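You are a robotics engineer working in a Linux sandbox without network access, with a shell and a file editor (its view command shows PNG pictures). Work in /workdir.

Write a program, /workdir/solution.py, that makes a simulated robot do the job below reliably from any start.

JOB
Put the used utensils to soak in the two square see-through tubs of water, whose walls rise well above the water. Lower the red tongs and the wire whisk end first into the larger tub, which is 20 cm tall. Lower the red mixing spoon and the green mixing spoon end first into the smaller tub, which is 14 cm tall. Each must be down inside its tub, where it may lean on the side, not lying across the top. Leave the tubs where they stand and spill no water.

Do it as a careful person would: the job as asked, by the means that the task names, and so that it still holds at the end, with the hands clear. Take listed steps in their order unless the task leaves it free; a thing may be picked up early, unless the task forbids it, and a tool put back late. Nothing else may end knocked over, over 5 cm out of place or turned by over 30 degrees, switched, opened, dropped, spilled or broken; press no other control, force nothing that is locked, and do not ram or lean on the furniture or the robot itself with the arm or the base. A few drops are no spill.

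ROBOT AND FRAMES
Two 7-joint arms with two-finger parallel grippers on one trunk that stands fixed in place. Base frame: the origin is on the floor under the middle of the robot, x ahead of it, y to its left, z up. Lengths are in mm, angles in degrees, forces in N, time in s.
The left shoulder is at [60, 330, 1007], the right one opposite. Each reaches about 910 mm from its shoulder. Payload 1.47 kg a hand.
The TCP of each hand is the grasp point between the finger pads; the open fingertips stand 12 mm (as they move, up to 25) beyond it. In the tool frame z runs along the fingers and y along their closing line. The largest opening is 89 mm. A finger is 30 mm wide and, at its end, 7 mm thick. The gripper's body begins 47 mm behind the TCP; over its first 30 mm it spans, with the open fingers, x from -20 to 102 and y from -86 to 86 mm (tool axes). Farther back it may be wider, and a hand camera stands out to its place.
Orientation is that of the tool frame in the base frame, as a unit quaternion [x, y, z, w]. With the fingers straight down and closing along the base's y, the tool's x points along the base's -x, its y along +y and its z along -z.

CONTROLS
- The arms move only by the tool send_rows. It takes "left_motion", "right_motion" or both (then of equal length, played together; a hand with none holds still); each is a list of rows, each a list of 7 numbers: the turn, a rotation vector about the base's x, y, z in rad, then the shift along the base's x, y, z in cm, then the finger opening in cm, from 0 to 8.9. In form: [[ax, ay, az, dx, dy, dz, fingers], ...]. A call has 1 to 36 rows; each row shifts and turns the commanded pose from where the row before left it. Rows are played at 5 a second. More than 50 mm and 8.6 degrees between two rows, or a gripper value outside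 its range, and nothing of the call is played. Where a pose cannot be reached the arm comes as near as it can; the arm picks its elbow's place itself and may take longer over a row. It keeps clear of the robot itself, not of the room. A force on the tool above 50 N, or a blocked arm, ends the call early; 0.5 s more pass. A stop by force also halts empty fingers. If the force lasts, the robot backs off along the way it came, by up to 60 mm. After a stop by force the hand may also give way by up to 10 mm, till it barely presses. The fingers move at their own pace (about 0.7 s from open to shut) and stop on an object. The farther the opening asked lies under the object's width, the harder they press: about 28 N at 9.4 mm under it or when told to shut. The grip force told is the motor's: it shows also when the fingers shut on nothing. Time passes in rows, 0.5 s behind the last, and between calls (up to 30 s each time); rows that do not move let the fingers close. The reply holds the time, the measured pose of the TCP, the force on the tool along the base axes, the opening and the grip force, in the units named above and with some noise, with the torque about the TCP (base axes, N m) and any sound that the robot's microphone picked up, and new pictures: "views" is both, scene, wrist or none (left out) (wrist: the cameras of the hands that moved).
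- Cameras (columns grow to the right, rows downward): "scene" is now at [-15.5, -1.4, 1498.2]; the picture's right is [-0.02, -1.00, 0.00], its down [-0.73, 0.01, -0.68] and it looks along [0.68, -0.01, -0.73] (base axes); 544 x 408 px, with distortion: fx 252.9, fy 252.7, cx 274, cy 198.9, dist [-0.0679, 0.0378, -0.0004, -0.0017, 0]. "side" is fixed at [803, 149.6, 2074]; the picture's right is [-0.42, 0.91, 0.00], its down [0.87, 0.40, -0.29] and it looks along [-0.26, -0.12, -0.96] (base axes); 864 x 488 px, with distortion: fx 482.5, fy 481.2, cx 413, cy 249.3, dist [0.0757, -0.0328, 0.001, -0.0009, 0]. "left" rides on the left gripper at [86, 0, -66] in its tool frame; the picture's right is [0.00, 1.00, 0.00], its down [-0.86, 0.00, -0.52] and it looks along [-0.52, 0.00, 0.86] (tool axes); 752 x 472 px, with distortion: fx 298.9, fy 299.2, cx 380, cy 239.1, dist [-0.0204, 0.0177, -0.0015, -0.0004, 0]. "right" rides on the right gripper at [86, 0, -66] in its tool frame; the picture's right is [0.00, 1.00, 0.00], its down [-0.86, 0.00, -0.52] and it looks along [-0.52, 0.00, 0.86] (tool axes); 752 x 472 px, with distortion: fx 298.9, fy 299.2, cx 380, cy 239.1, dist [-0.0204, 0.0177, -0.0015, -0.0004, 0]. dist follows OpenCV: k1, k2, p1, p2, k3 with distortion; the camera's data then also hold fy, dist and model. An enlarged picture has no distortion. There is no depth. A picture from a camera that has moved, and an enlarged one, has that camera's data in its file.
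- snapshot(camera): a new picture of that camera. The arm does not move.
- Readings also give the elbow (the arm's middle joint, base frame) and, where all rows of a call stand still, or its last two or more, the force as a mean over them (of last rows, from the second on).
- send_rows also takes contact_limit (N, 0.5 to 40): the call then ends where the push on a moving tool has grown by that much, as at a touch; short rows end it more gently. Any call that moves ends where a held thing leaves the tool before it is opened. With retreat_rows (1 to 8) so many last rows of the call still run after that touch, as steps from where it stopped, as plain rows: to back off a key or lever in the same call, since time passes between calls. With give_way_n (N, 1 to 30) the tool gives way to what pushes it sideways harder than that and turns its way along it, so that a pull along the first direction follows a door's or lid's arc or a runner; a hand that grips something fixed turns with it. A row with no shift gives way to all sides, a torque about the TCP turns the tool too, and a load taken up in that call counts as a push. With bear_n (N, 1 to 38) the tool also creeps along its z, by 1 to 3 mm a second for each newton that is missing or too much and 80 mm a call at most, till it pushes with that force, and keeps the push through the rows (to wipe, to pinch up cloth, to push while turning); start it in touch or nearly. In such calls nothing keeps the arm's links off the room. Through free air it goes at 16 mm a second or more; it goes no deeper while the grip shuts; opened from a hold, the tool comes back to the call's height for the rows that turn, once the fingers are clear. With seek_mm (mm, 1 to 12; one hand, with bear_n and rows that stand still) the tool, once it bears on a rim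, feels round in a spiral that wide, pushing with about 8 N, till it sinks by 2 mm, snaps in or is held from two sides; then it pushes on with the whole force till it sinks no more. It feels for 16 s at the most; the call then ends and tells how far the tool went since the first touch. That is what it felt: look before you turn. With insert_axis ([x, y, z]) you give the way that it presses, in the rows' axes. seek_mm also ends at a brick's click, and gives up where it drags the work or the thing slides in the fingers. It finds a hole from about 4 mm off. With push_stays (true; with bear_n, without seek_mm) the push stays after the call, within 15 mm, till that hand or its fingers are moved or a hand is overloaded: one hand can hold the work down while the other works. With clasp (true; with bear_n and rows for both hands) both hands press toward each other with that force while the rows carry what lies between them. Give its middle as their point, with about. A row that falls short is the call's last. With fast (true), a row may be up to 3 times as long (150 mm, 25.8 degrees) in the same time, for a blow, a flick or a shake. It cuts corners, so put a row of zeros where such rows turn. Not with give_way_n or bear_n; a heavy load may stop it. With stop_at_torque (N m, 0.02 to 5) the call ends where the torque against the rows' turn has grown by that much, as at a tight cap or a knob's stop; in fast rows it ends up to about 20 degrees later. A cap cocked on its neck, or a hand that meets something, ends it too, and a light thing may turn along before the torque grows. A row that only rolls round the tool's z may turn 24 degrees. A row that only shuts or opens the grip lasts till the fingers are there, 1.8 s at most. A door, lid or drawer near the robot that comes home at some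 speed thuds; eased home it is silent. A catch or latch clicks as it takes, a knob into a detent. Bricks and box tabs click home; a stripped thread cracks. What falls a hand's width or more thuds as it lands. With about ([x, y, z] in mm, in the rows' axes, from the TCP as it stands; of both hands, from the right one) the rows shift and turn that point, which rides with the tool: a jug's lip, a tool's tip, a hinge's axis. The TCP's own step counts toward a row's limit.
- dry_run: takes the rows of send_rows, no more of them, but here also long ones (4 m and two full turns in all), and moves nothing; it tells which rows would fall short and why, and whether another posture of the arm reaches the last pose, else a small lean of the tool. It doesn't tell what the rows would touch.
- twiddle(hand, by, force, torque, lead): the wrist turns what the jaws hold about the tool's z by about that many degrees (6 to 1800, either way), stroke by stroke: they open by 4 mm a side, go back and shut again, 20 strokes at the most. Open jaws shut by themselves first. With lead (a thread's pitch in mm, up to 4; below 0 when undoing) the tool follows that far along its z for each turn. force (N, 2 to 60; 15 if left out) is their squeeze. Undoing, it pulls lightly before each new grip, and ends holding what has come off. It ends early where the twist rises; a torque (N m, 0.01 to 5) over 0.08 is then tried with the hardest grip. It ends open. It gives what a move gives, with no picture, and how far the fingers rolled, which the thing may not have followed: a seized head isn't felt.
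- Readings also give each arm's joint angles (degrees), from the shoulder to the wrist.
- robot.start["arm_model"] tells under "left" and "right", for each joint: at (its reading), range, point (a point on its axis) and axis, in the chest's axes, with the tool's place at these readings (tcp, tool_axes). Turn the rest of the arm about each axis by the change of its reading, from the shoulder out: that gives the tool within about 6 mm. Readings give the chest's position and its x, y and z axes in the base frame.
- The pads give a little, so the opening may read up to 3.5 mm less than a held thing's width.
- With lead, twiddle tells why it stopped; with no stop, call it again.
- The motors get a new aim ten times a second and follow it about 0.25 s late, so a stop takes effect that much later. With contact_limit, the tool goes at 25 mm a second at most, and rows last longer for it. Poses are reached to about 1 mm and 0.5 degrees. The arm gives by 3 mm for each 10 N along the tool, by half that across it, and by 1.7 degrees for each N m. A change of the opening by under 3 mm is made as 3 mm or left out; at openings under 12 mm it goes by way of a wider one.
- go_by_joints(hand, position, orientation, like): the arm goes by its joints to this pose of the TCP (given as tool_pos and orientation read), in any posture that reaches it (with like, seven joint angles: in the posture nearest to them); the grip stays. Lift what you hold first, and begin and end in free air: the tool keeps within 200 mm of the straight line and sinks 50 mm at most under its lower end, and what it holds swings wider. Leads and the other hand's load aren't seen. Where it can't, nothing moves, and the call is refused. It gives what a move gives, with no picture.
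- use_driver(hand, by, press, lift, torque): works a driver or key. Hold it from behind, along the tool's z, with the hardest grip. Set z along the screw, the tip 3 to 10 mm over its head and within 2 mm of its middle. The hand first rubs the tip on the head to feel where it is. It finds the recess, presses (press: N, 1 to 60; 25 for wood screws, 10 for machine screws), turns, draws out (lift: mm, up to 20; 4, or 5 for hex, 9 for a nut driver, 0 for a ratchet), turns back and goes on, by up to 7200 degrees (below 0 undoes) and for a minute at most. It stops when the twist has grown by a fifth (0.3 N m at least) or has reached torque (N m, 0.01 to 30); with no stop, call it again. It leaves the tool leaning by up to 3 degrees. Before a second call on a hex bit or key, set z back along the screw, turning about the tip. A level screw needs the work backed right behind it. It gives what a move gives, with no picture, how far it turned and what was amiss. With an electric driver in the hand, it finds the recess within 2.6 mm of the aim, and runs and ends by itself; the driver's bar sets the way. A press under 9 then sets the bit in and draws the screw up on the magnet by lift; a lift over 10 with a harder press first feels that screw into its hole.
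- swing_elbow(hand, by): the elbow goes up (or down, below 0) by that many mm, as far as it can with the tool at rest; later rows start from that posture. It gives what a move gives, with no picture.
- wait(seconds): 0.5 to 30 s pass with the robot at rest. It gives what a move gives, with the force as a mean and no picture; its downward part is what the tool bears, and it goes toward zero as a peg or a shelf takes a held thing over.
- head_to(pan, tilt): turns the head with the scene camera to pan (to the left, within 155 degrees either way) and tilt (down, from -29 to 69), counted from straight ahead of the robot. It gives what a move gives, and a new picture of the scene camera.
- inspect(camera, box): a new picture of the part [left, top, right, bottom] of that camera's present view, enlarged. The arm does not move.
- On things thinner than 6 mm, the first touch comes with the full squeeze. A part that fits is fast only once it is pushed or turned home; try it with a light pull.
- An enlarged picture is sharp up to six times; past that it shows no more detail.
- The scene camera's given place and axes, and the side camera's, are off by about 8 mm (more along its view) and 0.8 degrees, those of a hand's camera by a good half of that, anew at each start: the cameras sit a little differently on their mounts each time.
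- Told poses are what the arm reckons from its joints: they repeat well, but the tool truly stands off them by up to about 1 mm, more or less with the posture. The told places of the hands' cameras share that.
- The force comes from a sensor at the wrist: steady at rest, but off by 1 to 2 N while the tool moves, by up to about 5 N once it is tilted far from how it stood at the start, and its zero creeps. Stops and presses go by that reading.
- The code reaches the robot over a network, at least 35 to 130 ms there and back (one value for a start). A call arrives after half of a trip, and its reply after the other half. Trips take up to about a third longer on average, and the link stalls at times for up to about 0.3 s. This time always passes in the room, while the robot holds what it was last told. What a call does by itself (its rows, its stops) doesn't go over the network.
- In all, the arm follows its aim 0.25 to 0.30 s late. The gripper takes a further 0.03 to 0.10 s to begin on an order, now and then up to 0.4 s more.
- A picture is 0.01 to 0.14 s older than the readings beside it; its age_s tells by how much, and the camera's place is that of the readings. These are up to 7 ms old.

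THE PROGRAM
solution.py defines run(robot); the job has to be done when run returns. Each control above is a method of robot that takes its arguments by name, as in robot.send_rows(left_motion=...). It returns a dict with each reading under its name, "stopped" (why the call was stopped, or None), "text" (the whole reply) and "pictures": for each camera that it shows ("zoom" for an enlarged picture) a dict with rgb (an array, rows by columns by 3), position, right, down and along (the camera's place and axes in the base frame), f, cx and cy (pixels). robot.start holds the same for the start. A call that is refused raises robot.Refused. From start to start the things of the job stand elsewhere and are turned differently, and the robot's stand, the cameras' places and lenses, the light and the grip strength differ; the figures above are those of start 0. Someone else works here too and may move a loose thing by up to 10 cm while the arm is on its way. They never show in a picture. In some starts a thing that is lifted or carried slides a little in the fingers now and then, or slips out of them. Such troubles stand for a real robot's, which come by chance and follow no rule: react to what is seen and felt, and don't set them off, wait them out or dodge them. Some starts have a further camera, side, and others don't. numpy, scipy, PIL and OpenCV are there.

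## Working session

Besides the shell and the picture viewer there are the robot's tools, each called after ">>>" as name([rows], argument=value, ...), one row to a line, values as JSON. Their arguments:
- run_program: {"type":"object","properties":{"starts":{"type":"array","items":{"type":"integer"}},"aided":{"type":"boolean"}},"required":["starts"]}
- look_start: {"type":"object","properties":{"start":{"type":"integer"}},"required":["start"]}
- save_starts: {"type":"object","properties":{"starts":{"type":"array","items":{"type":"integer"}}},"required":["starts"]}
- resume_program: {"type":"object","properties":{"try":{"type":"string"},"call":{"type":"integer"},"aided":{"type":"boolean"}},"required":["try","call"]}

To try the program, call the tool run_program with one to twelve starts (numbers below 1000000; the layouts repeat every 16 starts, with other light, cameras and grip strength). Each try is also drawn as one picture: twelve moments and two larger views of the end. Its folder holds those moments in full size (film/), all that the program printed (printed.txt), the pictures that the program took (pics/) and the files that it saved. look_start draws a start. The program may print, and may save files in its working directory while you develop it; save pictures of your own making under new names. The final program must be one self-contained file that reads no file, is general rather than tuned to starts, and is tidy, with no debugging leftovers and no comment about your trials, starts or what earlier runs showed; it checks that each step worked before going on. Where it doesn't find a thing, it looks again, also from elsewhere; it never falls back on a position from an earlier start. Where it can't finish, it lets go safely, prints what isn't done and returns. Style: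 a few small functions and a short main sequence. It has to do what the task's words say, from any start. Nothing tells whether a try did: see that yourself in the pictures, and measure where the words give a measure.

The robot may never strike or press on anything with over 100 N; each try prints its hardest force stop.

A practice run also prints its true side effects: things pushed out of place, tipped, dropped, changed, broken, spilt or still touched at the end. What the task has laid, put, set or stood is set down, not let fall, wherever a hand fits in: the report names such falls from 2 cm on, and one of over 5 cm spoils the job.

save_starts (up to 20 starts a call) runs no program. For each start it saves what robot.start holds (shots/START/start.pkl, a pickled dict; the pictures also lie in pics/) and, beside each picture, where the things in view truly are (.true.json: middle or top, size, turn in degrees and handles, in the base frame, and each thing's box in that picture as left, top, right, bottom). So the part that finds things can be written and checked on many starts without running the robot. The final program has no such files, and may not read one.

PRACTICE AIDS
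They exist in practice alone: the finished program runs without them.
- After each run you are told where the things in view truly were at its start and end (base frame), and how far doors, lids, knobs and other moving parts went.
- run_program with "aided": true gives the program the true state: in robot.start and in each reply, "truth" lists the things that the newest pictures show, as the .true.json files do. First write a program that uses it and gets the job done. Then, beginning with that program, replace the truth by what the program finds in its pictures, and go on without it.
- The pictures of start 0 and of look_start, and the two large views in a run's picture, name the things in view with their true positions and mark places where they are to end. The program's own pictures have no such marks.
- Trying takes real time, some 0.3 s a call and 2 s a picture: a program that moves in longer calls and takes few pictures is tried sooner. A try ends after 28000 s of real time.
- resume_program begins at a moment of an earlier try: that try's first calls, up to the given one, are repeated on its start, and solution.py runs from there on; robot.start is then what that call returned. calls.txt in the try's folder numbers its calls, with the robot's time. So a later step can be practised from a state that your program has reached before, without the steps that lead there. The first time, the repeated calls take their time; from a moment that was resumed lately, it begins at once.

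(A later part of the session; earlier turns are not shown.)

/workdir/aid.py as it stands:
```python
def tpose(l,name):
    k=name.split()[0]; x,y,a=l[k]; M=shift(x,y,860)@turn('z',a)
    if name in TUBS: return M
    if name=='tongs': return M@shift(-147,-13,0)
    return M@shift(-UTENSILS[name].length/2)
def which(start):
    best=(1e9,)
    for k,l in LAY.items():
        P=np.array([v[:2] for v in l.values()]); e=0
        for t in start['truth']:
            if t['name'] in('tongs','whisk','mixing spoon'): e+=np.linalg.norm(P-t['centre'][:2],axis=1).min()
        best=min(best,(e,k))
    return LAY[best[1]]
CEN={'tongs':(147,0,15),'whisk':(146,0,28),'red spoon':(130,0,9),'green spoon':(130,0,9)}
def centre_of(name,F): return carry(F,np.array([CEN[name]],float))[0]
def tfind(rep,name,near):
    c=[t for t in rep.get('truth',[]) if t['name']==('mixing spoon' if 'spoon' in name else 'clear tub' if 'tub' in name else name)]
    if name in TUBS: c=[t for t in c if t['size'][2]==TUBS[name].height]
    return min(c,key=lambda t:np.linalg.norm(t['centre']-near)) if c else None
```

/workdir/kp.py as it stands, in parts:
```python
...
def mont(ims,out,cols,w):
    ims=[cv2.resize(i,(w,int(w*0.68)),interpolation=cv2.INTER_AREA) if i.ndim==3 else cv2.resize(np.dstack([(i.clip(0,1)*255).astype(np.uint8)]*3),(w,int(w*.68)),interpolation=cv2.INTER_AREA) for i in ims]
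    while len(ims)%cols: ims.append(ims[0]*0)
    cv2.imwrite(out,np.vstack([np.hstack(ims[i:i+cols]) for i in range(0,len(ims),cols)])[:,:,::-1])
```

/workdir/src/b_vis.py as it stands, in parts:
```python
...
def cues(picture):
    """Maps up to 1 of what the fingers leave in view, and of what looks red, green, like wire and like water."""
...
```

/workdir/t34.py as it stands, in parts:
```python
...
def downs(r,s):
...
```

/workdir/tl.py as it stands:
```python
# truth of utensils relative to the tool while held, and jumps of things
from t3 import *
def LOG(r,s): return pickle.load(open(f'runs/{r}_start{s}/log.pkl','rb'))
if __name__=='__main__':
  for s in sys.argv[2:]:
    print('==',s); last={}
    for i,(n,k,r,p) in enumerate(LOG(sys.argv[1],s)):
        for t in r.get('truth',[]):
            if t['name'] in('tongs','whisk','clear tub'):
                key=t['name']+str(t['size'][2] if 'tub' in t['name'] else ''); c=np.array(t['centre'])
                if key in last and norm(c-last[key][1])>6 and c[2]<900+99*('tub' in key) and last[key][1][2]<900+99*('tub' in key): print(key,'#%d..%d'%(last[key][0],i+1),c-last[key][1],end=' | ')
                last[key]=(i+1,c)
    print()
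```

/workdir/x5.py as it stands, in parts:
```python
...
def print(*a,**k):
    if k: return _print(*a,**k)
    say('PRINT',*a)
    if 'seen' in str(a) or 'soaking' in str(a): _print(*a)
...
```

```bash
cd /workdir && ls && cat x5.py mk.py k2.py t31.py t33.py t34.py s.sh && ls runs/020_start128 && cat runs/020_start128/dbg.txt | cut -c1-200 | head -150
```

```text
aid.py
base.py
camu.py
collect1.py
data.py
e30.py
ed.py
harness.py
inhand.py
k2.py
kin.py
kp.py
lay.py
layouts.json
lib.py
mk.py
mont.py
my
pics
runs
s.sh
shots
solution.py
src
src_v1
src_v2
src_v3
start0
t1.py
t10.py
t11.py
t12.py
t13.py
t14.py
t15.py
t16.py
t17.py
t18.py
t19.py
t2.py
t20.py
t21.py
t3.py
t30.py
t31.py
t32.py
t33.py
t34.py
t35.py
t36.py
t37.py
t38.py
t39.py
t4.py
t40.py
t5.py
t6.py
t7.py
t8.py
t9.py
tl.py
tr.py
x1.py
x2.py
x3.py
x4.py
x5.py
import time as _t, traceback as _tb
RESUMED={}
KEEP=[]; LY=None; LAST={}
def _err(name,F):
    if LY is None or 'tipped' in name: return str(middle_of(name,F)[:2])
    D=np.linalg.inv(tpose(LY,name))@F; a=np.degrees(np.arctan2(D[1,0],D[0,0]))
    if name in TUBS: a=(a+45)%90-45
    return 'err %.0f %.0f %.0f'%(*(middle_of(name,F)-middle_of(name,tpose(LY,name)))[:2],a)
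def _wrap(n,after):
    f=globals()[n]
    def g(*a,**k):
        r=f(*a,**k); after(r,*a,**k); return r
    globals()[n]=g
def _slim(p):
    return {k:(cv2.imencode('.jpg',v,[1,95])[1] if k=='rgb' else v) for k,v in p.items() if k!='cues'}
def _truth(): return SPY.log[-1][2].get('truth')
def _loc(r,name,P,w,al):
    say('LOCATE',name,len(P),'score %.2f shown %.2f'%r[1:],_err(name,r[0]))
_wrap('locate',_loc)
_wrap('still_there',lambda r,a,t: r or say('LOST',t))
_wrap('survey',lambda P,a: KEEP.append(('survey','',[_slim(p) for p in P])))
_to=Arm.touch
def _touch(s,P,f):
    r=_to(s,P,f)
    if f==2: say('DOWN %+.0f'%(s.at[2,3]-P[0][2,3]+30),'' if r else 'free')
    return r
Arm.touch=_touch
_wrap('calibrate',lambda r,P,w: say('CALIB',w.table,'%.1f'%r[1]))
def _desc(G):
    z=G[:3,2]; c=G[:3,3]+z*20
    return 's%.0f t%.0f r%.0f %s'%(c[0],np.degrees(np.arcsin(z[0])),np.degrees(np.arctan2(z[1],-z[2])),'back' if G[0,0]<0 else 'front')
_wrap('choose_plan',lambda p,*a,**k: say('PLAN',p.name,p.arm.side,p.act.replace('soak','tub'),'%.1f'%p.cost,_desc(p.hold)))
_wrap('pinch',lambda r,p,h: say('PICKED',p.name,'w',p.arm.width,'table %.1f'%p.arm.world.table))
_wrap('likeness',lambda r,*a: r<.6 and say('LIKE %.2f'%r))
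_wrap('plan_lowering',lambda F,p,h,s: say('LOWERING',p.name,'lean %.0f'%np.degrees(np.arccos(-F[2,0])),'turn %.0f'%np.degrees(norm(twist(p.arm.at,F@h))),'tool',(F@h)[:3,3],len(s)))
_cl=sees_handle
def sees_handle(arm,name):
    sn=arm.snapshot; box=[]
    def snap(): box.append(sn()); return box[0]
    arm.snapshot=snap; r=_cl(arm,name); del arm.snapshot
    KEEP.append(('lying',name,_slim(box[0]),arm.world.poses[name],arm.at,_truth())); return r
_wp=Watch.pictures
def _pictures(s):
    P=_wp(s); LAST['P']=P; return P
Watch.pictures=_pictures
_m=matches
def matches(*a):
    r=_m(*a); LAST.setdefault('S',[]).append(r); return r
_wh=Watch.hold
def _hold(s,p):
    LAST['S']=[]; h=None
    try:
        h=_wh(s,p); D=np.linalg.inv(p.hold)@h
        say('HOLD',p.name,'swing %.0f slide %.0f'%(np.degrees(np.arctan2(D[0,2],D[2,2])),(p.hold@shift(z=18)-h@shift(z=18))[0,3]),'S',np.max(LAST['S'],1)*100,'w',p.arm.width); return h
    finally: KEEP.append(('hold',p.name,[_slim(x) for x in LAST['P']+s.before],p.arm.at,p.hold,h,s.world.poses[s.tub],_truth()))
Watch.hold=_hold
_ws=Watch.sees_it_soaking
def _soaking(s):
    LAST['S']=[]; r=_ws(s); S=np.array(LAST['S']); say('SOAKING',s.name,r,S[:,S.sum(0).argmax()]*100)
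    KEEP.append(('soak',s.name,[_slim(x) for x in LAST['P']+s.before],s.world.poses.get(s.name),s.world.poses[s.tub],r,_truth())); return r
Watch.sees_it_soaking=_soaking
_print=print
def print(*a,**k):
    if k: return _print(*a,**k)
    say('PRINT',*a)
    if 'seen' in str(a) or 'soaking' in str(a): _print(*a)
_run=run
def run(robot):
    global LY; t0=_t.time()
    np.set_printoptions(suppress=True,precision=0,linewidth=200); robot=Spy(robot)
    if 'left' not in robot.start.get('pictures',{}):
        robot.start['pictures']={c:robot.snapshot(camera=c)['pictures'][c] for c in ('left','right')}
        JOB.update(RESUMED)
    elif 'truth' in robot.start: LY=which(robot.start)
    try: _run(robot)
    except Exception:
        say(_tb.format_exc()); _print('CRASH',_tb.format_exc()[-300:])
    say('CPU %.0f wall %.0f'%(_t.process_time(),_t.time()-t0)); robot.save(); _pk.dump(KEEP,open('keep.pkl','wb'))
import sys,json
parts=[open(f'src/{n}.py').read() for n in sys.argv[2].split(',')] if len(sys.argv)>2 else None
import glob
src=''.join(parts or [open(f).read() for f in sorted(glob.glob('src/*.py'))])
x=sys.argv[1]
if x=='final': open('solution.py','w').write(src.rstrip()+'\n')
else: open('solution.py','w').write(src+'\n'+open('harness.py').read()+open('aid.py').read()+'LAY='+open('layouts.json').read()+'\n'+open(x).read())
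from t3 import *
from kp import mont
def K(r,s): 
    out=[]
    for e in pickle.load(open(f'runs/{r}_start{s}/keep.pkl','rb')):
        fix=lambda p:p|{'rgb':cv2.imdecode(p['rgb'],1)}
        out.append((e[0],e[1],[fix(p) for p in e[2]] if isinstance(e[2],list) else fix(e[2]),*e[3:]))
    return out
def dots(im,p,pts,c=(255,255,0),r=3):
    for u,w in zip(*project(p,pts)): cv2.circle(im,(int(u),int(w)),r,c,-1)
    return im
from k2 import *
def rebuilt(r,s):
    w,arms=setup(s%16); P=K(r,s)[0][2]
    w.solids['clutter']=clutter(P,w); return w,arms
def at(name,x,y,a): return shift(x,y,860)@turn('z',a)@shift(-UTENSILS[name].length/2)
def why(w,arms,name):
    u=UTENSILS[name]
    for arm in arms:
        holds, op, c = grasps(name, np.linspace(*u.grip[::2], 12), np.arange(-45,46,7.5)); T=w.poses[name]@holds
        low,reached=arm.inverse(T); hr=w.hand_room(T,op,[name,arm.side]); ar=arm.rooms(low,op,name); pc=picks(arm,name,T,op)[2]
        p=best_plan(plan_slide,[arm],name); q=best_plan(plan_soak,[arm],name)
        print(name,arm.side,'reach %d hand %d (max %.0f) both %d arm %d pick %d spots %d cost %.1f %s soak %.1f'%(reached.sum(),(hr>9).sum(),hr.max(),(reached&(hr>9)).sum(),(reached&(ar>9)).sum(),np.isfinite(pc).sum(),len(spots(arm,name)[0]),p.cost,describe(p.hold) if p.arm else '',q.cost))
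def draw_world(w,out):
    im=np.full((1000,1600,3),255,np.uint8)
    def d(B,c):
        for x,y,z,r in B: cv2.circle(im,(int(900-y),int(1200-x)),int(r),c,1)
    d(w.solids['clutter'],(0,0,0))
    for n,F in w.poses.items():
        if n in UTENSILS: d(placed(F,balls_of(n)),(0,0,255))
        else: d([[*F[:3,3],TUBS[n].rim]],(255,0,0))
    cv2.imwrite(out,im)
if __name__=='__main__':
    w,arms=rebuilt('014',102); w.found('whisk',at('whisk',860,350,83)); w.poses.pop('tongs'); why(w,arms,'whisk'); draw_world(w,'my/a.png')
    w,arms=rebuilt('014',104); w.found('red spoon',at('red spoon',677,-293,29)); why(w,arms,'red spoon'); why(w,arms,'green spoon')
from t31 import *
def show(w,arms,names):
    t0=time.time()
    try: p=choose_plan(arms,names,3); print(p.name,p.act,p.arm.side,'%.1f'%p.cost,'margin',w.utensil_margin,describe(p.hold),p.hold[:3,3],(np.linalg.inv(p.path[0])@p.path[-1])[:3,3],'%.0fs'%(time.time()-t0))
    except Trouble as e: print(e)
if __name__=='__main__':
    w,arms=rebuilt('014',102); w.found('whisk',at('whisk',860,350,83)); w.poses.pop('tongs'); show(w,arms,['whisk'])
    w,arms=rebuilt('014',104); w.found('red spoon',at('red spoon',677,-293,29)); show(w,arms,['red spoon','green spoon'])
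    w,arms=rebuilt('014',101); w.found('tipped tongs',at('tipped tongs',727,513,-122)); w.poses.pop('whisk'); show(w,arms,['tipped tongs'])
    for n in UTENSILS: print(n,np.array(section(n,np.array([0,10,30,50,80,120,180,253,270]))))
from k2 import *
from tl import LOG
import os
def pic(f):
    j=json.load(open(f[:-4]+'.json')); return {k:np.array(v) if isinstance(v,list) else v for k,v in j.items()}|{'rgb':cv2.imread(f)[:,:,::-1].copy()}
def downs(r,s):
    L=LOG(r,s); fs=iter([f for f in sorted(glob.glob(f'runs/{r}_start{s}/pics/*.png')) if '/000_' not in f and f.endswith(('left.png','right.png'))])
    for i,(n,k,rep,p) in enumerate(L):
        if n=='snapshot':
            f=next(fs); assert k['camera'] in f
            if os.path.exists(f):
                P=pic(f)
                if P['along'][2]<-.99 and P['position'][2]>1150:
                    h=k['camera']; prev=[x[2] for x in L[:i+1] if h+'_tool_pos' in x[2]][-1]
                    T=pose(prev[h+'_tool_pos'],Rotation.from_quat(prev[h+'_orientation']).as_matrix())
                    yield i+1,P|{'side':h,'fingers':placed(T,hand_balls(prev[h+'_gripper_width']))[:12]},rep.get('truth',[])
if __name__=='__main__':
  w=World(); w.table=860; w.solids['x']=w.solids['mast']
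  for s in sys.argv[1:]:
    cnt={}
    for i,P,T in downs('014',s):
        for t in T:
            if 'centre' not in t: continue
            c=np.array(t['centre'])
            if t['name'] not in('tongs','mixing spoon') or c[2]>900 or norm(c[:2]-P['position'][:2])>130: continue
            kind='spoon' if 'spoon' in t['name'] else 'tipped' if t['tilt']>60 else 'flat'
            if cnt.get(kind,0)>=(9 if kind=='tipped' else 2): continue
            R_=[locate(n,[P],w,near(c,100)) for n in('tongs','tipped tongs','red spoon')]
            if kind=='spoon' and max(r[1] for r in R_)<.2: continue
            cnt[kind]=cnt.get(kind,0)+1
            print(s,i,kind,' | '.join('%.2f/%.2f d%.0f'%(r[1],r[2],norm((r[0]@shift(147))[:2,3]-c[:2])) for r in R_),flush=True)
#!/bin/bash
# summary of a run: s.sh 012 [starts]
r=$1; shift; for d in $( [ $# = 0 ] && ls -d runs/${r}_start* || for s in "$@"; do echo runs/${r}_start$s; done ); do echo -n "${d#*start}: "; grep -v '^#' $d/dbg.txt | grep -vE 'LOCATE|PICKED|LIKE|CALIB|All four' | cut -c5-100 | sed -E 's/ spoon//; s/PLAN (..)[a-z]* (.)[a-z]* tub ([0-9.]+).*/| \1\/\2 \3/;  s/PLAN (..)[a-z]* (.)[a-z]* slide ([0-9.]+).*/| \1\/\2 slide \3/; s/PLAN tipped tongs (.)[a-z]* ([a-z]+) ([0-9.]+).*/| TIPPED\/\1 \2 \3/; s/PLAN (..)[a-z]* (.)[a-z]* nudge ([0-9.]+).*/| \1\/\2 NUDGE \3/; s/HOLD [a-z ]+ swing (\S+) slide (\S+).*/H\1,\2/; s/,-?0$//; s/LOWERING.*/L/; s/DOWN /D/; s/SOAKING [a-z]+ (.)[a-z]+ .*/\1/; s/PRINT the .* row ([0-9]+).*held thing.*/SLIP\1/; s/PRINT the handle.*/MOVED/; s/PRINT/!!/; s/CPU.*wall/|/' | tr '\n' ' ' | tr -s ' '; echo; done
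calls.txt
dbg.txt
film
film.png
keep.pkl
log.pkl
pics
printed.txt
solution.py
#1 head_to {'pan': 0, 'tilt': 40}
#2 go_by_joints right t=3.2 p=[377.4, -231.5, 1230.8] F=[1.4, 1.3, 0.8] T=[-0.19, 0.11, 0.2] w=88.8/0.2 q=[8, -10, -14, 89, 34, 120, -121] dq=0
#3 go_by_joints right t=5.4 p=[448.0, -478.1, 1301.7] F=[1.2, 3.3, 3.4] T=[-0.53, 0.21, 0.13] w=88.8/0.1 q=[-54, 6, -3, 90, 80, 127, -104] dq=3
#4 go_by_joints left t=8.1 p=[481.1, 332.6, 1255.4] F=[0.6, 0.2, -0.5] T=[-0.05, 0.07, -0.02] w=88.8/0.1 q=[-8, -7, -1, 79, 15, 102, -101] dq=1
#5 go_by_joints left t=10.0 p=[382.4, 696.4, 1272.2] F=[0.8, 0.0, -1.0] T=[0.02, 0.01, -0.01] w=88.8/0.1 q=[-55, -1, -8, 76, 29, 94, -66] dq=6
#6 snapshot {'camera': 'left'}
#7 go_by_joints left t=11.4 p=[555.4, 595.5, 1267.2] F=[0.7, -0.1, -1.1] T=[-0.02, -0.01, -0.02] w=88.8/0.0 q=[-40, 7, 3, 68, 23, 84, -47] dq=3
#8 snapshot {'camera': 'left'}
#9 go_by_joints left t=13.6 p=[607.6, 390.8, 1264.1] F=[1.4, 0.0, -0.9] T=[-0.06, 0.11, -0.08] w=88.8/0.0 q=[-18, 7, 1, 68, 26, 87, -55] dq=1
#10 snapshot {'camera': 'left'}
#11 go_by_joints left t=15.1 p=[515.1, 204.6, 1256.0] F=[1.5, -0.1, -0.5] T=[-0.03, 0.21, -0.13] w=88.8/0.0 q=[-11, 3, 10, 72, 31, 102, -82] dq=12
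#12 snapshot {'camera': 'left'}
#13 go_by_joints left t=17.7 p=[448.3, 477.3, 1301.6] F=[4.4, -1.0, -2.1] T=[-0.29, -0.05, -0.59] w=88.8/0.1 q=[-53, 6, -4, 90, 80, 127, -104] dq=4
#14 go_by_joints right t=20.7 p=[639.7, -176.7, 1278.9] F=[0.1, 1.1, 0.9] T=[-0.22, 0.11, -0.02] w=88.8/0.0 q=[4, 15, 6, 57, 17, 83, -35] dq=5
#15 snapshot {'camera': 'right'}
#16 go_by_joints right t=23.2 p=[605.6, -442.3, 1289.8] F=[-0.4, 1.0, 1.2] T=[-0.2, 0.08, -0.05] w=88.8/0.1 q=[-16, 7, -6, 64, 23, 86, -44] dq=6
#17 snapshot {'camera': 'right'}
#18 go_by_joints right t=24.9 p=[439.9, -422.4, 1269.0] F=[0.2, 1.5, 1.5] T=[-0.29, 0.15, 0.02] w=88.8/0.1 q=[-26, -12, -7, 86, 31, 105, -83] dq=2
#19 snapshot {'camera': 'right'}
    LOCATE green spoon 7 score 0.75 shown 1.00 err -4 6 0
    LOCATE red spoon 7 score 0.70 shown 1.00 err -4 8 1
    LOCATE tongs 7 score 0.22 shown 1.00 err -6 -1 0
    CALIB 852 850.8
    LOCATE large tub 7 score 0.36 shown 1.00 err -4 1 2
    LOCATE small tub 7 score 0.34 shown 1.00 err -1 10 -12
    LOCATE large tub 7 score 0.36 shown 1.00 err -4 1 2
    LOCATE small tub 7 score 0.34 shown 1.00 err -1 10 -12
#20 go_by_joints right t=34.4 p=[448.6, -477.2, 1301.2] F=[1.5, 3.9, 3.1] T=[-0.5, 0.2, 0.14] w=88.8/0.1 q=[-47, 6, -10, 90, 81, 128, -104] dq=10
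#21 go_by_joints left t=37.2 p=[555.6, 149.2, 1165.1] F=[1.0, -0.1, 0.1] T=[0.01, 0.14, -0.07] w=88.8/0.0 q=[4, 21, 2, 61, 30, 107, -104] dq=1
#22 snapshot {'camera': 'left'}
    LOCATE large tub 1 score 0.81 shown 1.00 err -2 3 -0
    LOCATE small tub 1 score 0.39 shown 1.00 err -312 212 -22
#23 go_by_joints left t=39.6 p=[447.9, 478.5, 1301.3] F=[4.4, -1.0, -1.8] T=[-0.25, -0.04, -0.59] w=88.8/0.1 q=[-52, 6, -4, 90, 80, 127, -104] dq=4
#24 go_by_joints right t=42.6 p=[611.5, -364.3, 1118.8] F=[1.4, 1.4, 1.0] T=[-0.25, 0.2, 0.14] w=88.8/0.1 q=[-16, 20, -2, 70, 32, 97, -36] dq=3
#25 go_by_joints right t=44.7 p=[760.1, -137.7, 1146.0] F=[-1.3, 0.8, 1.2] T=[-0.11, -0.03, -0.01] w=88.8/0.1 q=[21, 35, -3, 50, -14, 68, 30] dq=1
#26 snapshot {'camera': 'right'}
    LOCATE small tub 1 score 0.68 shown 1.00 err 4 3 0
    LOCATE large tub 1 score 0.35 shown 1.00 err 306 -202 20
    LOCATE whisk 7 score 0.81 shown 1.00 err -7 1 1
#27 go_by_joints right t=48.2 p=[612.8, -370.1, 1123.2] F=[1.2, 1.7, 0.8] T=[-0.28, 0.17, 0.12] w=88.8/0.0 q=[-19, 20, 1, 70, 32, 97, -36] dq=2
#28 go_by_joints right t=51.1 p=[448.7, -477.5, 1301.8] F=[1.4, 3.7, 3.6] T=[-0.56, 0.22, 0.14] w=88.8/0.1 q=[-51, 6, -6, 90, 80, 127, -104] dq=6
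#29 go_by_joints left t=53.0 p=[538.6, 433.5, 1140.8] F=[1.6, 0.0, -0.9] T=[-0.07, 0.18, -0.12] w=88.8/0.1 q=[-34, 0, 7, 93, 31, 88, -94] dq=9
#30 snapshot {'camera': 'left'}
    LOCATE tongs 1 score 0.56 shown 1.00 err -5 1 0
    LOCATE tipped tongs 1 score 0.22 shown 1.00 [583. 356.]
    LOCATE red spoon 1 score 0.00 shown 1.00 err -7 607 -11
#31 go_by_joints left t=56.8 p=[724.5, 358.3, 1159.4] F=[1.2, 0.0, -0.7] T=[-0.05, 0.12, -0.07] w=88.8/0.1 q=[-11, 20, 2, 69, 21, 67, -44] dq=1
#32 snapshot {'camera': 'left'}
    LOCATE whisk 1 score 0.98 shown 1.00 err -6 -0 -0
#33 go_by_joints left t=59.4 p=[448.3, 479.0, 1301.4] F=[4.2, -0.9, -2.1] T=[-0.29, -0.05, -0.59] w=88.8/0.1 q=[-53, 6, -4, 90, 80, 127, -104] dq=4
#34 go_by_joints right t=62.1 p=[613.2, -393.8, 1148.5] F=[1.1, 1.7, 0.3] T=[-0.25, 0.16, 0.12] w=88.8/0.1 q=[-22, 27, 2, 56, 30, 106, -102] dq=1
#35 snapshot {'camera': 'right'}
    LOCATE red spoon 1 score 0.83 shown 1.00 err -4 5 1
    LOCATE tongs 1 score 0.17 shown 1.00 err -38 -690 -70
    LOCATE tipped tongs 1 score 0.56 shown 1.00 [ 520. -324.]
#36 go_by_joints right t=65.0 p=[515.9, -519.5, 1162.3] F=[1.0, 1.1, 0.7] T=[-0.19, 0.14, 0.12] w=88.8/0.1 q=[-39, 26, 6, 52, 25, 121, -120] dq=1
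#37 snapshot {'camera': 'right'}
    LOCATE green spoon 1 score 0.80 shown 1.00 err -5 5 -0
#38 go_by_joints right t=68.3 p=[448.5, -478.2, 1302.1] F=[1.3, 3.5, 3.3] T=[-0.52, 0.2, 0.14] w=88.8/0.1 q=[-58, 6, 2, 90, 80, 127, -104] dq=2
#39 go_by_joints left t=70.3 p=[555.0, 437.3, 1134.3] F=[1.6, 0.0, -0.4] T=[-0.05, 0.2, -0.13] w=88.8/0.1 q=[-31, 10, 5, 82, 30, 96, -103] dq=6
#40 snapshot {'camera': 'left'}
    LOCATE tongs 1 score 0.56 shown 1.00 err -5 1 0
    LOCATE tipped tongs 1 score 0.20 shown 1.00 [543. 362.]
    LOCATE red spoon 1 score 0.02 shown 1.00 err -146 652 167
#41 go_by_joints left t=73.8 p=[737.1, 360.8, 1137.6] F=[1.4, 0.1, -0.3] T=[-0.06, 0.15, -0.09] w=88.8/0.1 q=[-10, 26, 0, 64, 24, 70, -53] dq=2
#42 snapshot {'camera': 'left'}
    LOCATE whisk 1 score 0.98 shown 1.00 err -6 0 -1
#43 go_by_joints left t=76.2 p=[552.7, 147.3, 1147.6] F=[1.3, -0.2, -0.3] T=[-0.01, 0.2, -0.12] w=88.8/0.0 q=[5, 14, 1, 74, 30, 99, -101] dq=1
#44 snapshot {'camera': 'left'}
#45 go_by_joints left t=78.3 p=[448.2, 478.1, 1301.7] F=[4.2, -0.7, -2.0] T=[-0.3, -0.04, -0.59] w=88.8/0.1 q=[-54, 6, -2, 90, 80, 127, -104] dq=2
    PLAN tongs left tub 1.1 s57 t25 r0 back
#46 inspect {'camera': 'scene', 'box': [148, 115, 364, 276]}
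#47 inspect {'camera': 'right', 'box': [147, 83, 510, 311]}
#48 send_rows left t=88.0 p=[448.5, 478.3, 1301.6] F=[4.1, -1.0, -2.0] T=[-0.27, -0.05, -0.55] w=56.8/0.1 q=[-54, 6, -2, 90, 80, 127, -104]
#49 go_by_joints left t=89.9 p=[506.6, 458.2, 1184.8] F=[3.6, -0.5, -1.3] T=[-0.15, 0.16, -0.48] w=56.8/0.0 q=[-44, 11, -1, 88, 60, 114, -50] dq=1
#50 go_by_joints left t=91.7 p=[541.1, 446.6, 1079.1] F=[2.4, 0.1, -0.7] T=[-0.08, 0.25, -0.27] w=56.8/0.2 q=[-32, 16, -2, 87, 41, 101, 2] dq=0
#51 go_by_joints left t=93.5 p=[576.4, 445.4, 1000.8] F=[0.6, 0.2, -0.4] T=[-0.04, 0.11, -0.06] w=56.8/0.1 q=[-21, 20, -1, 86, 22, 88, 56] dq=1
#52 send_rows left t=94.7 p=[576.1, 444.6, 951.1] F=[1.0, -0.1, 0.0] T=[0.01, 0.14, -0.06] w=56.8/0.1 q=[-21, 21, -1, 92, 22, 80, 53]
#53 send_rows left t=96.8 p=[576.3, 444.7, 915.4] F=[1.2, 0.0, -0.1] T=[-0.01, 0.17, -0.09] w=56.8/0.1 q=[-20, 24, -2, 95, 22, 76, 51]
#54 send_rows left t=100.7 p=[576.4, 444.9, 886.1] F=[1.0, 0.2, 0.4] T=[-0.02, 0.18, -0.08] w=57.2/0.4 q=[-20, 25, -1, 98, 23, 72, 50] STOP stopped in row 17 (left hand): the force on the tool changed
#55 send_rows left t=101.5 p=[574.9, 444.8, 890.2] F=[0.9, 0.2, -0.5] T=[-0.05, 0.13, -0.07] w=56.8/0.0 q=[-20, 24, -2, 98, 23, 72, 50]
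#56 snapshot {'camera': 'left'}
#57 send_rows left t=103.2 p=[575.2, 444.7, 890.6] F=[1.7, -0.7, 1.0] T=[-0.03, 0.14, -0.08] w=15.2/25.6 q=[-20, 24, -2, 98, 23, 72, 50]
    PICKED tongs w 15.2 table 860.3
#58 send_rows left t=111.0 p=[574.2, 223.1, 1160.6] F=[1.0, -0.5, -3.0] T=[0.08, -0.12, 0.04] w=15.2/25.5 q=[1, -21, 14, 128, -40, 30, 48]
#59 send_rows left t=117.8 p=[557.4, 31.0, 1329.5] F=[2.1, -0.3, -3.0] T=[-0.04, -0.01, -0.08] w=15.2/25.8 q=[15, -9, 17, 93, -13, 44, 11]
#60 inspect {'camera': 'scene', 'box': [148, 115, 364, 276]}
#61 inspect {'camera': 'right', 'box': [147, 83, 510, 311]}
    HOLD tongs swing -2 slide 0 S [42. 41.] w 15.2
#62 send_rows left t=126.6 p=[558.2, 30.9, 1149.5] F=[2.1, -0.2, -2.9] T=[-0.06, 0.01, -0.08] w=15.2/26.0 q=[10, -12, 20, 124, -24, 15, 24]
#63 send_rows left t=128.2 p=[558.1, 31.1, 1124.3] F=[2.0, -0.2, -3.0] T=[-0.06, -0.03, -0.07] w=15.2/26.1 q=[7, -11, 22, 127, -29, 12, 29]
#64 send_rows left t=131.8 p=[557.8, 31.4, 1099.6] F=[2.0, -0.3, -1.5] T=[-0.06, -0.05, -0.08] w=15.2/26.1 q=[3, -10, 25, 129, -36, 8, 36] STOP stopped in row 15 (left hand): the force on the tool cha
    DOWN +5 
#65 inspect {'camera': 'scene', 'box': [148, 115, 364, 276]}
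#66 inspect {'camera': 'right', 'box': [147, 83, 510, 311]}
#67 send_rows left t=133.6 p=[557.6, 31.1, 1099.4] F=[2.0, -0.1, -1.8] T=[-0.04, -0.04, -0.07] w=57.2/0.0 q=[2, -10, 26, 128, -38, 9, 38]
#68 send_rows left t=136.3 p=[504.8, 49.0, 1199.5] F=[1.9, -0.2, -1.8] T=[-0.04, -0.05, -0.08] w=57.2/0.1 q=[19, -24, 14, 127, -17, 24, 19]
#69 send_rows left t=137.5 p=[504.8, 49.0, 1199.8] F=[2.0, -0.4, -1.9] T=[-0.03, -0.05, -0.06] w=57.2/0.0 q=[19, -24, 14, 127, -17, 24, 19]
#70 send_rows left t=138.3 p=[503.5, 48.3, 1210.3] F=[2.0, -0.2, -1.8] T=[-0.04, -0.03, -0.08] w=57.2/0.1 q=[19, -24, 14, 125, -17, 26, 19]
#71 go_by_joints left t=141.1 p=[643.1, 353.0, 1227.9] F=[1.7, -0.3, -1.9] T=[0.0, -0.1, -0.02] w=57.2/0.2 q=[-10, -12, 6, 114, 26, 25, -9] dq=1
#72 go_by_joints left t=143.7 p=[546.7, 373.2, 1285.4] F=[2.7, -0.1, -1.7] T=[-0.13, 0.07, -0.23] w=57.2/0.1 q=[-35, -16, 7, 102, 55, 75, -58] dq=3
#73 go_by_joints left t=145.6 p=[447.9, 478.6, 1301.6] F=[4.5, -1.1, -2.1] T=[-0.29, -0.04, -0.61] w=57.2/0.1 q=[-51, 6, -6, 90, 80, 128, -104] dq=6
#74 inspect {'camera': 'scene', 'box': [148, 115, 364, 276]}
#75 inspect {'camera': 'right', 'box': [147, 83, 510, 311]}
    SOAKING tongs True [24. 44.]
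#76 go_by_joints left t=150.1 p=[753.6, 364.8, 1152.7] F=[1.6, 0.2, -0.8] T=[-0.05, 0.15, -0.1] w=57.2/0.1 q=[-12, 34, 2, 50, 23, 77, -52] dq=0
#77 snapshot {'camera': 'left'}
    LOCATE whisk 1 score 0.96 shown 1.00 err -5 3 -0
#78 go_by_joints left t=153.7 p=[473.0, 118.5, 1159.9] F=[1.3, 0.1, -0.8] T=[-0.07, 0.14, -0.11] w=57.2/0.0 q=[22, -22, -2, 118, 20, 60, -42] dq=0
#79 snapshot {'camera': 'left'}
#80 go_by_joints left t=156.1 p=[503.7, 271.9, 1181.1] F=[2.7, -0.1, -1.0] T=[-0.09, 0.23, -0.32] w=57.2/0.1 q=[-15, -8, -3, 104, 50, 94, -73] dq=2
#81 go_by_joints left t=157.7 p=[448.0, 477.0, 1301.9] F=[4.9, -1.0, -1.9] T=[-0.28, -0.03, -0.68] w=57.2/0.0 q=[-53, 6, -4, 90, 80, 127, -104] dq=4
    PLAN whisk left slide 2.3 s116 t7 r14 front
#82 inspect {'camera': 'scene', 'box': [147, 112, 364, 275]}
#83 inspect {'camera': 'right', 'box': [145, 78, 512, 308]}
#84 send_rows left t=179.1 p=[448.0, 478.2, 1301.7] F=[4.4, -1.0, -1.9] T=[-0.27, -0.04, -0.59] w=47.2/0.1 q=[-53, 6, -4, 90, 80, 127, -104]
#85 go_by_joints left t=180.6 p=[616.7, 436.2, 1110.5] F=[2.4, -0.2, -0.9] T=[-0.07, 0.26, -0.27] w=47.2/0.0 q=[-30, 28, 2, 66, 43, 102, -103] dq=1
#86 go_by_joints left t=182.1 p=[785.0, 343.1, 1009.5] F=[0.6, 0.2, -0.6] T=[-0.05, 0.06, -0.03] w=47.2/0.1 q=[-7, 49, 6, 43, 6, 77, -102] dq=1
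#87 send_rows left t=184.1 p=[796.8, 341.2, 961.1] F=[0.4, -0.1, -0.6] T=[-0.01, 0.05, -0.02] w=47.2/0.0 q=[-7, 51, 6, 47, 6, 70, -103]
#88 send_rows left t=187.9 p=[811.3, 339.7, 903.8] F=[0.5, -0.2, -0.6] T=[0.02, 0.07, -0.02] w=47.2/0.0 q=[-6, 56, 6, 47, 5, 65, -104]
#89 send_rows left t=190.2 p=[813.8, 339.0, 891.0] F=[0.5, 0.0, 0.4] T=[0.0, 0.09, -0.03] w=47.2/0.1 q=[-6, 58, 6, 47, 5, 64, -104] STOP stopped in row 9 (left hand): the force on the tool changed by 
#90 send_rows left t=191.0 p=[813.6, 339.5, 892.0] F=[0.6, 0.1, -0.6] T=[-0.01, 0.08, -0.03] w=47.2/0.1 q=[-6, 58, 6, 47, 5, 64, -104]
#91 snapshot {'camera': 'left'}
#92 send_rows left t=192.7 p=[813.7, 339.5, 892.2] F=[0.5, -0.2, -0.6] T=[0.02, 0.06, -0.02] w=0.0/18.3 q=[-6, 58, 6, 47, 5, 64, -104]
    PRINT the fingers missed the whisk
#93 send_rows left t=194.3 p=[813.6, 339.5, 892.2] F=[0.4, 0.1, -0.5] T=[-0.01, 0.05, -0.02] w=46.8/0.1 q=[-6, 58, 6, 47, 5, 64, -104]
#94 send_rows left t=196.1 p=[785.0, 343.0, 1008.9] F=[0.3, -0.2, -0.4] T=[0.03, 0.03, -0.02] w=46.8/0.0 q=[-7, 48, 7, 44, 5, 76, -102]
#95 go_by_joints left t=197.6 p=[615.3, 437.1, 1111.2] F=[2.0, -0.1, -1.1] T=[-0.1, 0.19, -0.22] w=46.8/0.0 q=[-32, 27, 4, 67, 42, 101, -103] dq=1
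#96 go_by_joints left t=199.3 p=[448.0, 478.1, 1301.6] F=[4.5, -1.0, -1.9] T=[-0.26, -0.02, -0.59] w=46.8/0.2 q=[-56, 6, 0, 90, 80, 127, -104] dq=0
#97 go_by_joints left t=201.3 p=[739.9, 363.4, 1147.6] F=[1.6, 0.2, -0.9] T=[-0.06, 0.17, -0.11] w=46.8/0.2 q=[-13, 32, 3, 52, 25, 79, -59] dq=1
#98 snapshot {'camera': 'left'}
    LOCATE whisk 1 score 0.84 shown 1.00 err 50 47 4
#99 go_by_joints left t=204.0 p=[496.0, 131.1, 1175.1] F=[1.4, 0.2, -0.5] T=[-0.07, 0.17, -0.12] w=46.8/0.1 q=[15, -12, -3, 104, 28, 75, -68] dq=0
#100 snapshot {'camera': 'left'}
#101 go_by_joints left t=205.6 p=[510.6, 287.2, 1204.1] F=[3.0, -0.5, -1.3] T=[-0.11, 0.24, -0.38] w=46.8/0.0 q=[-17, -3, -5, 97, 54, 101, -86] dq=4
#102 go_by_joints left t=207.2 p=[447.9, 478.1, 1302.1] F=[4.7, -1.0, -1.9] T=[-0.26, -0.04, -0.62] w=46.8/0.0 q=[-53, 6, -3, 90, 80, 127, -104] dq=3
    PLAN whisk left nudge 28.8 s240 t9 r33 back
#103 inspect {'camera': 'scene', 'box': [147, 112, 364, 275]}
#104 inspect {'camera': 'right', 'box': [145, 78, 512, 308]}
#105 send_rows left t=213.2 p=[448.0, 478.2, 1302.0] F=[4.4, -0.9, -1.9] T=[-0.27, -0.05, -0.6] w=0.0/18.1 q=[-53, 6, -3, 90, 80, 127, -104]
#106 go_by_joints left t=215.4 p=[626.9, 431.7, 1074.4] F=[2.5, -0.2, -0.9] T=[-0.08, 0.22, -0.26] w=0.0/18.5 q=[-30, 14, 2, 93, 50, 78, -35] dq=3
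#107 go_by_joints left t=217.5 p=[751.0, 308.0, 990.0] F=[1.3, -0.1, -0.9] T=[-0.01, 0.08, -0.04] w=0.0/18.7 q=[2, 22, -2, 97, 23, 30, 32] dq=3
#108 send_rows left t=218.7 p=[770.5, 290.1, 947.4] F=[1.2, 0.0, -1.3] T=[-0.02, 0.03, -0.04] w=0.0/18.5 q=[2, 29, -1, 94, 24, 26, 32]
#109 send_rows left t=221.7 p=[791.8, 268.9, 898.2] F=[1.3, 0.2, -0.9] T=[-0.05, 0.08, -0.08] w=0.0/18.9 q=[3, 37, 2, 90, 23, 21, 34]
#110 send_rows left t=224.3 p=[797.9, 261.8, 885.8] F=[1.2, -0.2, -1.0] T=[-0.03, 0.06, -0.05] w=0.0/18.3 q=[4, 39, 1, 88, 22, 20, 35] STOP stopped in row 10 (left hand): the force on the tool changed
#111 send_rows left t=225.1 p=[795.2, 264.2, 886.7] F=[1.3, 0.0, -1.1] T=[-0.03, 0.07, -0.07] w=0.0/18.1 q=[4, 39, 1, 89, 22, 20, 35]
#112 send_rows left t=228.6 p=[862.4, 259.4, 887.0] F=[1.3, 0.1, -1.2] T=[-0.06, 0.07, -0.06] w=0.0/18.8 q=[4, 54, -1, 63, 19, 31, 40]
#113 send_rows left t=229.8 p=[862.5, 259.4, 887.1] F=[1.0, 0.2, -1.5] T=[-0.05, 0.04, -0.06] w=0.0/18.1 q=[4, 54, -1, 63, 19, 31, 40]
#114 send_rows left t=231.8 p=[817.7, 304.6, 989.6] F=[1.1, 0.0, -0.9] T=[-0.01, 0.07, -0.04] w=0.0/18.8 q=[1, 36, -1, 76, 20, 37, 36]
#115 go_by_joints left t=233.7 p=[709.4, 419.7, 1030.2] F=[1.8, 0.1, -1.0] T=[-0.1, 0.17, -0.16] w=0.0/19.1 q=[-18, 26, -1, 81, 40, 67, -10] dq=0
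```

```bash
cd /workdir && cat t3.py | head -50 && cat kp.py && cat > t41.py <<'E'
from t34 import *
D=list(downs('020',128))
print([(i,P['position'].round()) for i,P,T in D][:40])
E
python3 t41.py; grep -v '^#' runs/020_start128/dbg.txt | sed -n 38,100p | cut -c1-120
```

```text
import json,pickle,time,sys,glob
exec(''.join(open(f).read() for f in sorted(glob.glob('src/*.py'))))
np.set_printoptions(suppress=True,precision=0,linewidth=200)
LAY=json.load(open('layouts.json')); exec(open('aid.py').read())
st=pickle.load(open('shots/0/start.pkl','rb'))
for h in('left','right'): st[h+'_joint angles']=np.degrees(PARKED)
class R: start=st
def describe(G):
    z=G[:3,2]; c=G[:3,3]+z*20
    return 's%3.0f t%3.0f r%3.0f %s'%(c[0],np.degrees(np.arcsin(z[0])),np.degrees(np.arctan2(z[1],-z[2])),'back ' if G[0,0]<0 else 'front')
def setup(s):
    l=LAY[str(s)]; w=World(); w.table=860; w.poses={n:tpose(l,n) for n in [*sum(JOB.values(),()),*TUBS]}; [w.found(n,F) for n,F in list(w.poses.items())]
    return w,[Arm(R,h,w) for h in('left','right')]
if __name__=='__main__':
  for s in map(int,sys.argv[1:]):
    w,arms=setup(s)
    for i,name in enumerate(sum(JOB.values(),())):
        t0=time.time(); A=arms[i//2:i//2+1]; p=best_plan(plan_soak,A,name); out=f'{s:2d} {name[:5]} %.1f'%p.cost
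        if p.cost>3:
            q=best_plan(plan_slide,A,name); out+=' slide %.1f'%q.cost
            if q.cost<p.cost-.5:
                D=np.linalg.inv(w.poses[name])@q.path[-1]
                out+=' [%s lift %.0f d %.0f yaw %.0f]'%(describe(q.hold),q.path[0][2,3]-860,norm(((w.poses[name]-q.path[-1])@shift(140))[:3,3]),np.degrees(np.arctan2(D[1,0],D[0,0])))
                w.poses[name]=q.path[-1]; p=best_plan(plan_soak,A,name)
        if not np.isfinite(p.cost): print(out,'NONE'); w.poses.pop(name); continue
        F=shift(z=-TUBS[UTENSILS[name].tub].height-OVER_RIM)@p.path[-1]; T=F@p.hold
        print(out+' | %.1f %s l%2.0f p%2.0f %.0fs'%(p.cost,describe(p.hold),np.degrees(np.arccos(-F[2,0])),np.degrees(np.arcsin(-T[2,2])),time.time()-t0),flush=True)
        w.poses[name]=F
import pickle,cv2,numpy as np,glob
def keep(s,r='007'): return pickle.load(open(f'runs/{r}_start{s}/keep.pkl','rb'))
def mont(ims,out,cols,w):
    ims=[cv2.resize(i,(w,int(w*0.68)),interpolation=cv2.INTER_AREA) if i.ndim==3 else cv2.resize(np.dstack([(i.clip(0,1)*255).astype(np.uint8)]*3),(w,int(w*.68)),interpolation=cv2.INTER_AREA) for i in ims]
    while len(ims)%cols: ims.append(ims[0]*0)
    cv2.imwrite(out,np.vstack([np.hstack(ims[i:i+cols]) for i in range(0,len(ims),cols)])[:,:,::-1])
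[(6, array([ 422.,  691., 1369.])), (8, array([ 594.,  587., 1364.])), (10, array([ 638.,  365., 1361.])), (12, array([ 515.,  165., 1353.])), (15, array([ 667., -148., 1380.])), (17, array([ 641., -425., 1392.])), (19, array([ 460., -388., 1371.])), (22, array([ 537.,  114., 1262.])), (26, array([ 799., -144., 1248.])), (30, array([ 555.,  398., 1238.])), (32, array([ 758.,  338., 1257.])), (35, array([ 614., -355., 1250.])), (37, array([ 512., -480., 1264.])), (40, array([ 562.,  398., 1231.])), (42, array([ 768.,  336., 1235.])), (44, array([ 538.,  110., 1245.])), (77, array([ 784.,  339., 1250.])), (79, array([ 495.,   86., 1257.])), (98, array([ 767.,  335., 1245.])), (100, array([ 505.,   92., 1272.])), (119, array([ 808.,  384., 1247.])), (121, array([ 434.,  686., 1266.])), (123, array([ 614.,  605., 1249.])), (125, array([ 656.,  355., 1272.])), (127, array([ 520.,  166., 1241.])), (130, array([ 698., -116., 1238.])), (132, array([ 643., -439., 1290.])), (134, array([ 480., -366., 1258.])), (137, array([ 445.,  876., 1252.])), (140, array([ 812.,  124., 1237.])), (142, array([ 663.,  828., 1224.])), (144, array([ 495.,   92., 1245.])), (163, array([ 656.,  828., 1258.])), (166, array([ 425.,  672., 1262.])), (168, array([ 602.,  594., 1247.])), (170, array([ 644.,  347., 1262.])), (172, array([ 476.,  173., 1268.])), (176, array([ 697., -135., 1249.])), (178, array([ 657., -445., 1253.])), (180, array([ 486., -379., 1267.]))]
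    LOCATE whisk 1 score 0.37 shown 1.00 err -326 578 15
    LOCATE whisk 7 score 0.40 shown 0.98 err 83 -212 84
    LOCATE whisk 1 score 0.25 shown 1.00 err 92 -220 97
    LOCATE whisk 7 score 0.27 shown 1.00 err -127 575 -164
    LOCATE whisk 1 score 0.43 shown 1.00 err -126 587 4
    PLAN whisk left nudge 30.9 s217 t-3 r35 back
    LOCATE whisk 1 score 0.42 shown 1.00 err -122 588 5
    LOCATE whisk 7 score 0.46 shown 0.96 err 81 -214 81
    LOCATE whisk 1 score 0.28 shown 0.98 err 94 -222 97
    LOCATE whisk 7 score 0.49 shown 1.00 err -121 599 7
    LOCATE whisk 1 score 0.42 shown 1.00 err -121 590 6
    PRINT there is no way to take the whisk
    LOCATE whisk 1 score 0.44 shown 1.00 err -113 544 10
    PLAN whisk left nudge 28.9 s276 t-19 r37 front
    LOCATE whisk 1 score 0.41 shown 1.00 err -122 593 6
    LOCATE whisk 7 score 0.33 shown 1.00 err -336 590 -165
    LOCATE whisk 1 score 0.40 shown 1.00 err -323 571 17
    LOCATE whisk 7 score 0.26 shown 1.00 err -577 -328 -176
    LOCATE whisk 1 score 0.52 shown 1.00 err -614 -390 -178
    PLAN whisk left tub 3.2 s46 t5 r14 back
    PRINT the fingers did not come down on the table beside the whisk
    SOAKING whisk False [-15.  11.]
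    LOCATE whisk 1 score 0.45 shown 1.00 err -626 -465 -174
    PLAN whisk left tub 4.2 s54 t0 r14 back
REFUSED go_by_joints it found no way there; nothing moved
    PRINT go_by_joints was refused: it found no way there; nothing moved
    SOAKING whisk False [  8. -16.]
    LOCATE whisk 1 score 0.25 shown 1.00 err -513 -394 -166
    LOCATE whisk 7 score 0.39 shown 1.00 err -322 574 -171
    LOCATE whisk 1 score 0.37 shown 1.00 err -322 578 16
    LOCATE whisk 7 score 0.34 shown 1.00 err -185 451 96
    LOCATE whisk 1 score 0.33 shown 1.00 err -114 533 -168
    LOCATE whisk 7 score 0.27 shown 1.00 err -211 700 -73
    LOCATE whisk 1 score 0.45 shown 0.96 err -332 631 6
    LOCATE whisk 1 score 0.35 shown 1.00 err -321 573 16
    LOCATE whisk 7 score 0.33 shown 1.00 err -326 570 15
    LOCATE whisk 1 score 0.39 shown 1.00 err -324 575 16
    LOCATE whisk 7 score 0.34 shown 1.00 err -575 -596 -175
    LOCATE whisk 1 score 0.27 shown 0.95 err -520 -480 179
    LOCATE whisk 7 score 0.29 shown 1.00 err -214 704 -70
    LOCATE whisk 1 score 0.57 shown 0.91 err -325 605 -176
    LOCATE whisk 1 score 0.36 shown 1.00 err -322 572 16
    PRINT no whisk to be seen on the table
    LOCATE red spoon 1 score 0.85 shown 1.00 err -4 5 1
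    LOCATE tongs 1 score 0.17 shown 0.99 err -37 -689 -70
    LOCATE tipped tongs 1 score 0.59 shown 0.97 [ 524. -323.]
    LOCATE green spoon 1 score 0.87 shown 1.00 err -3 6 -0
    PLAN red spoon right tub 0.8 s59 t20 r0 front
    PICKED red spoon w 21.6 table 859.9
    HOLD red spoon swing -2 slide 0 S [33. 47.] w 21.6
    DOWN +4 
    SOAKING red spoon True [32. 35.]
    LOCATE green spoon 1 score 0.85 shown 1.00 err -5 5 -0
    PLAN green spoon right tub 1.0 s60 t5 r0 back
    PICKED green spoon w 21.6 table 859.8
    HOLD green spoon swing -4 slide 0 S [44. 35.] w 21.2
    DOWN -2 
    SOAKING green spoon True [46. 19.]
    PRINT Not seen in their tubs: whisk
    CPU 183 wall 1357
```

```bash
cd /workdir && cat > t41.py <<'E'
from t34 import *
D={i:P for i,P,T in downs('020',128)}
ims=[]
for i in (98,119,142):
    P=D[i]; ims+=[P['rgb'],cues(P)['wire']]
mont(ims,'my/a.png',2,750)
E
python3 t41.py
```

```text
(no output)
```

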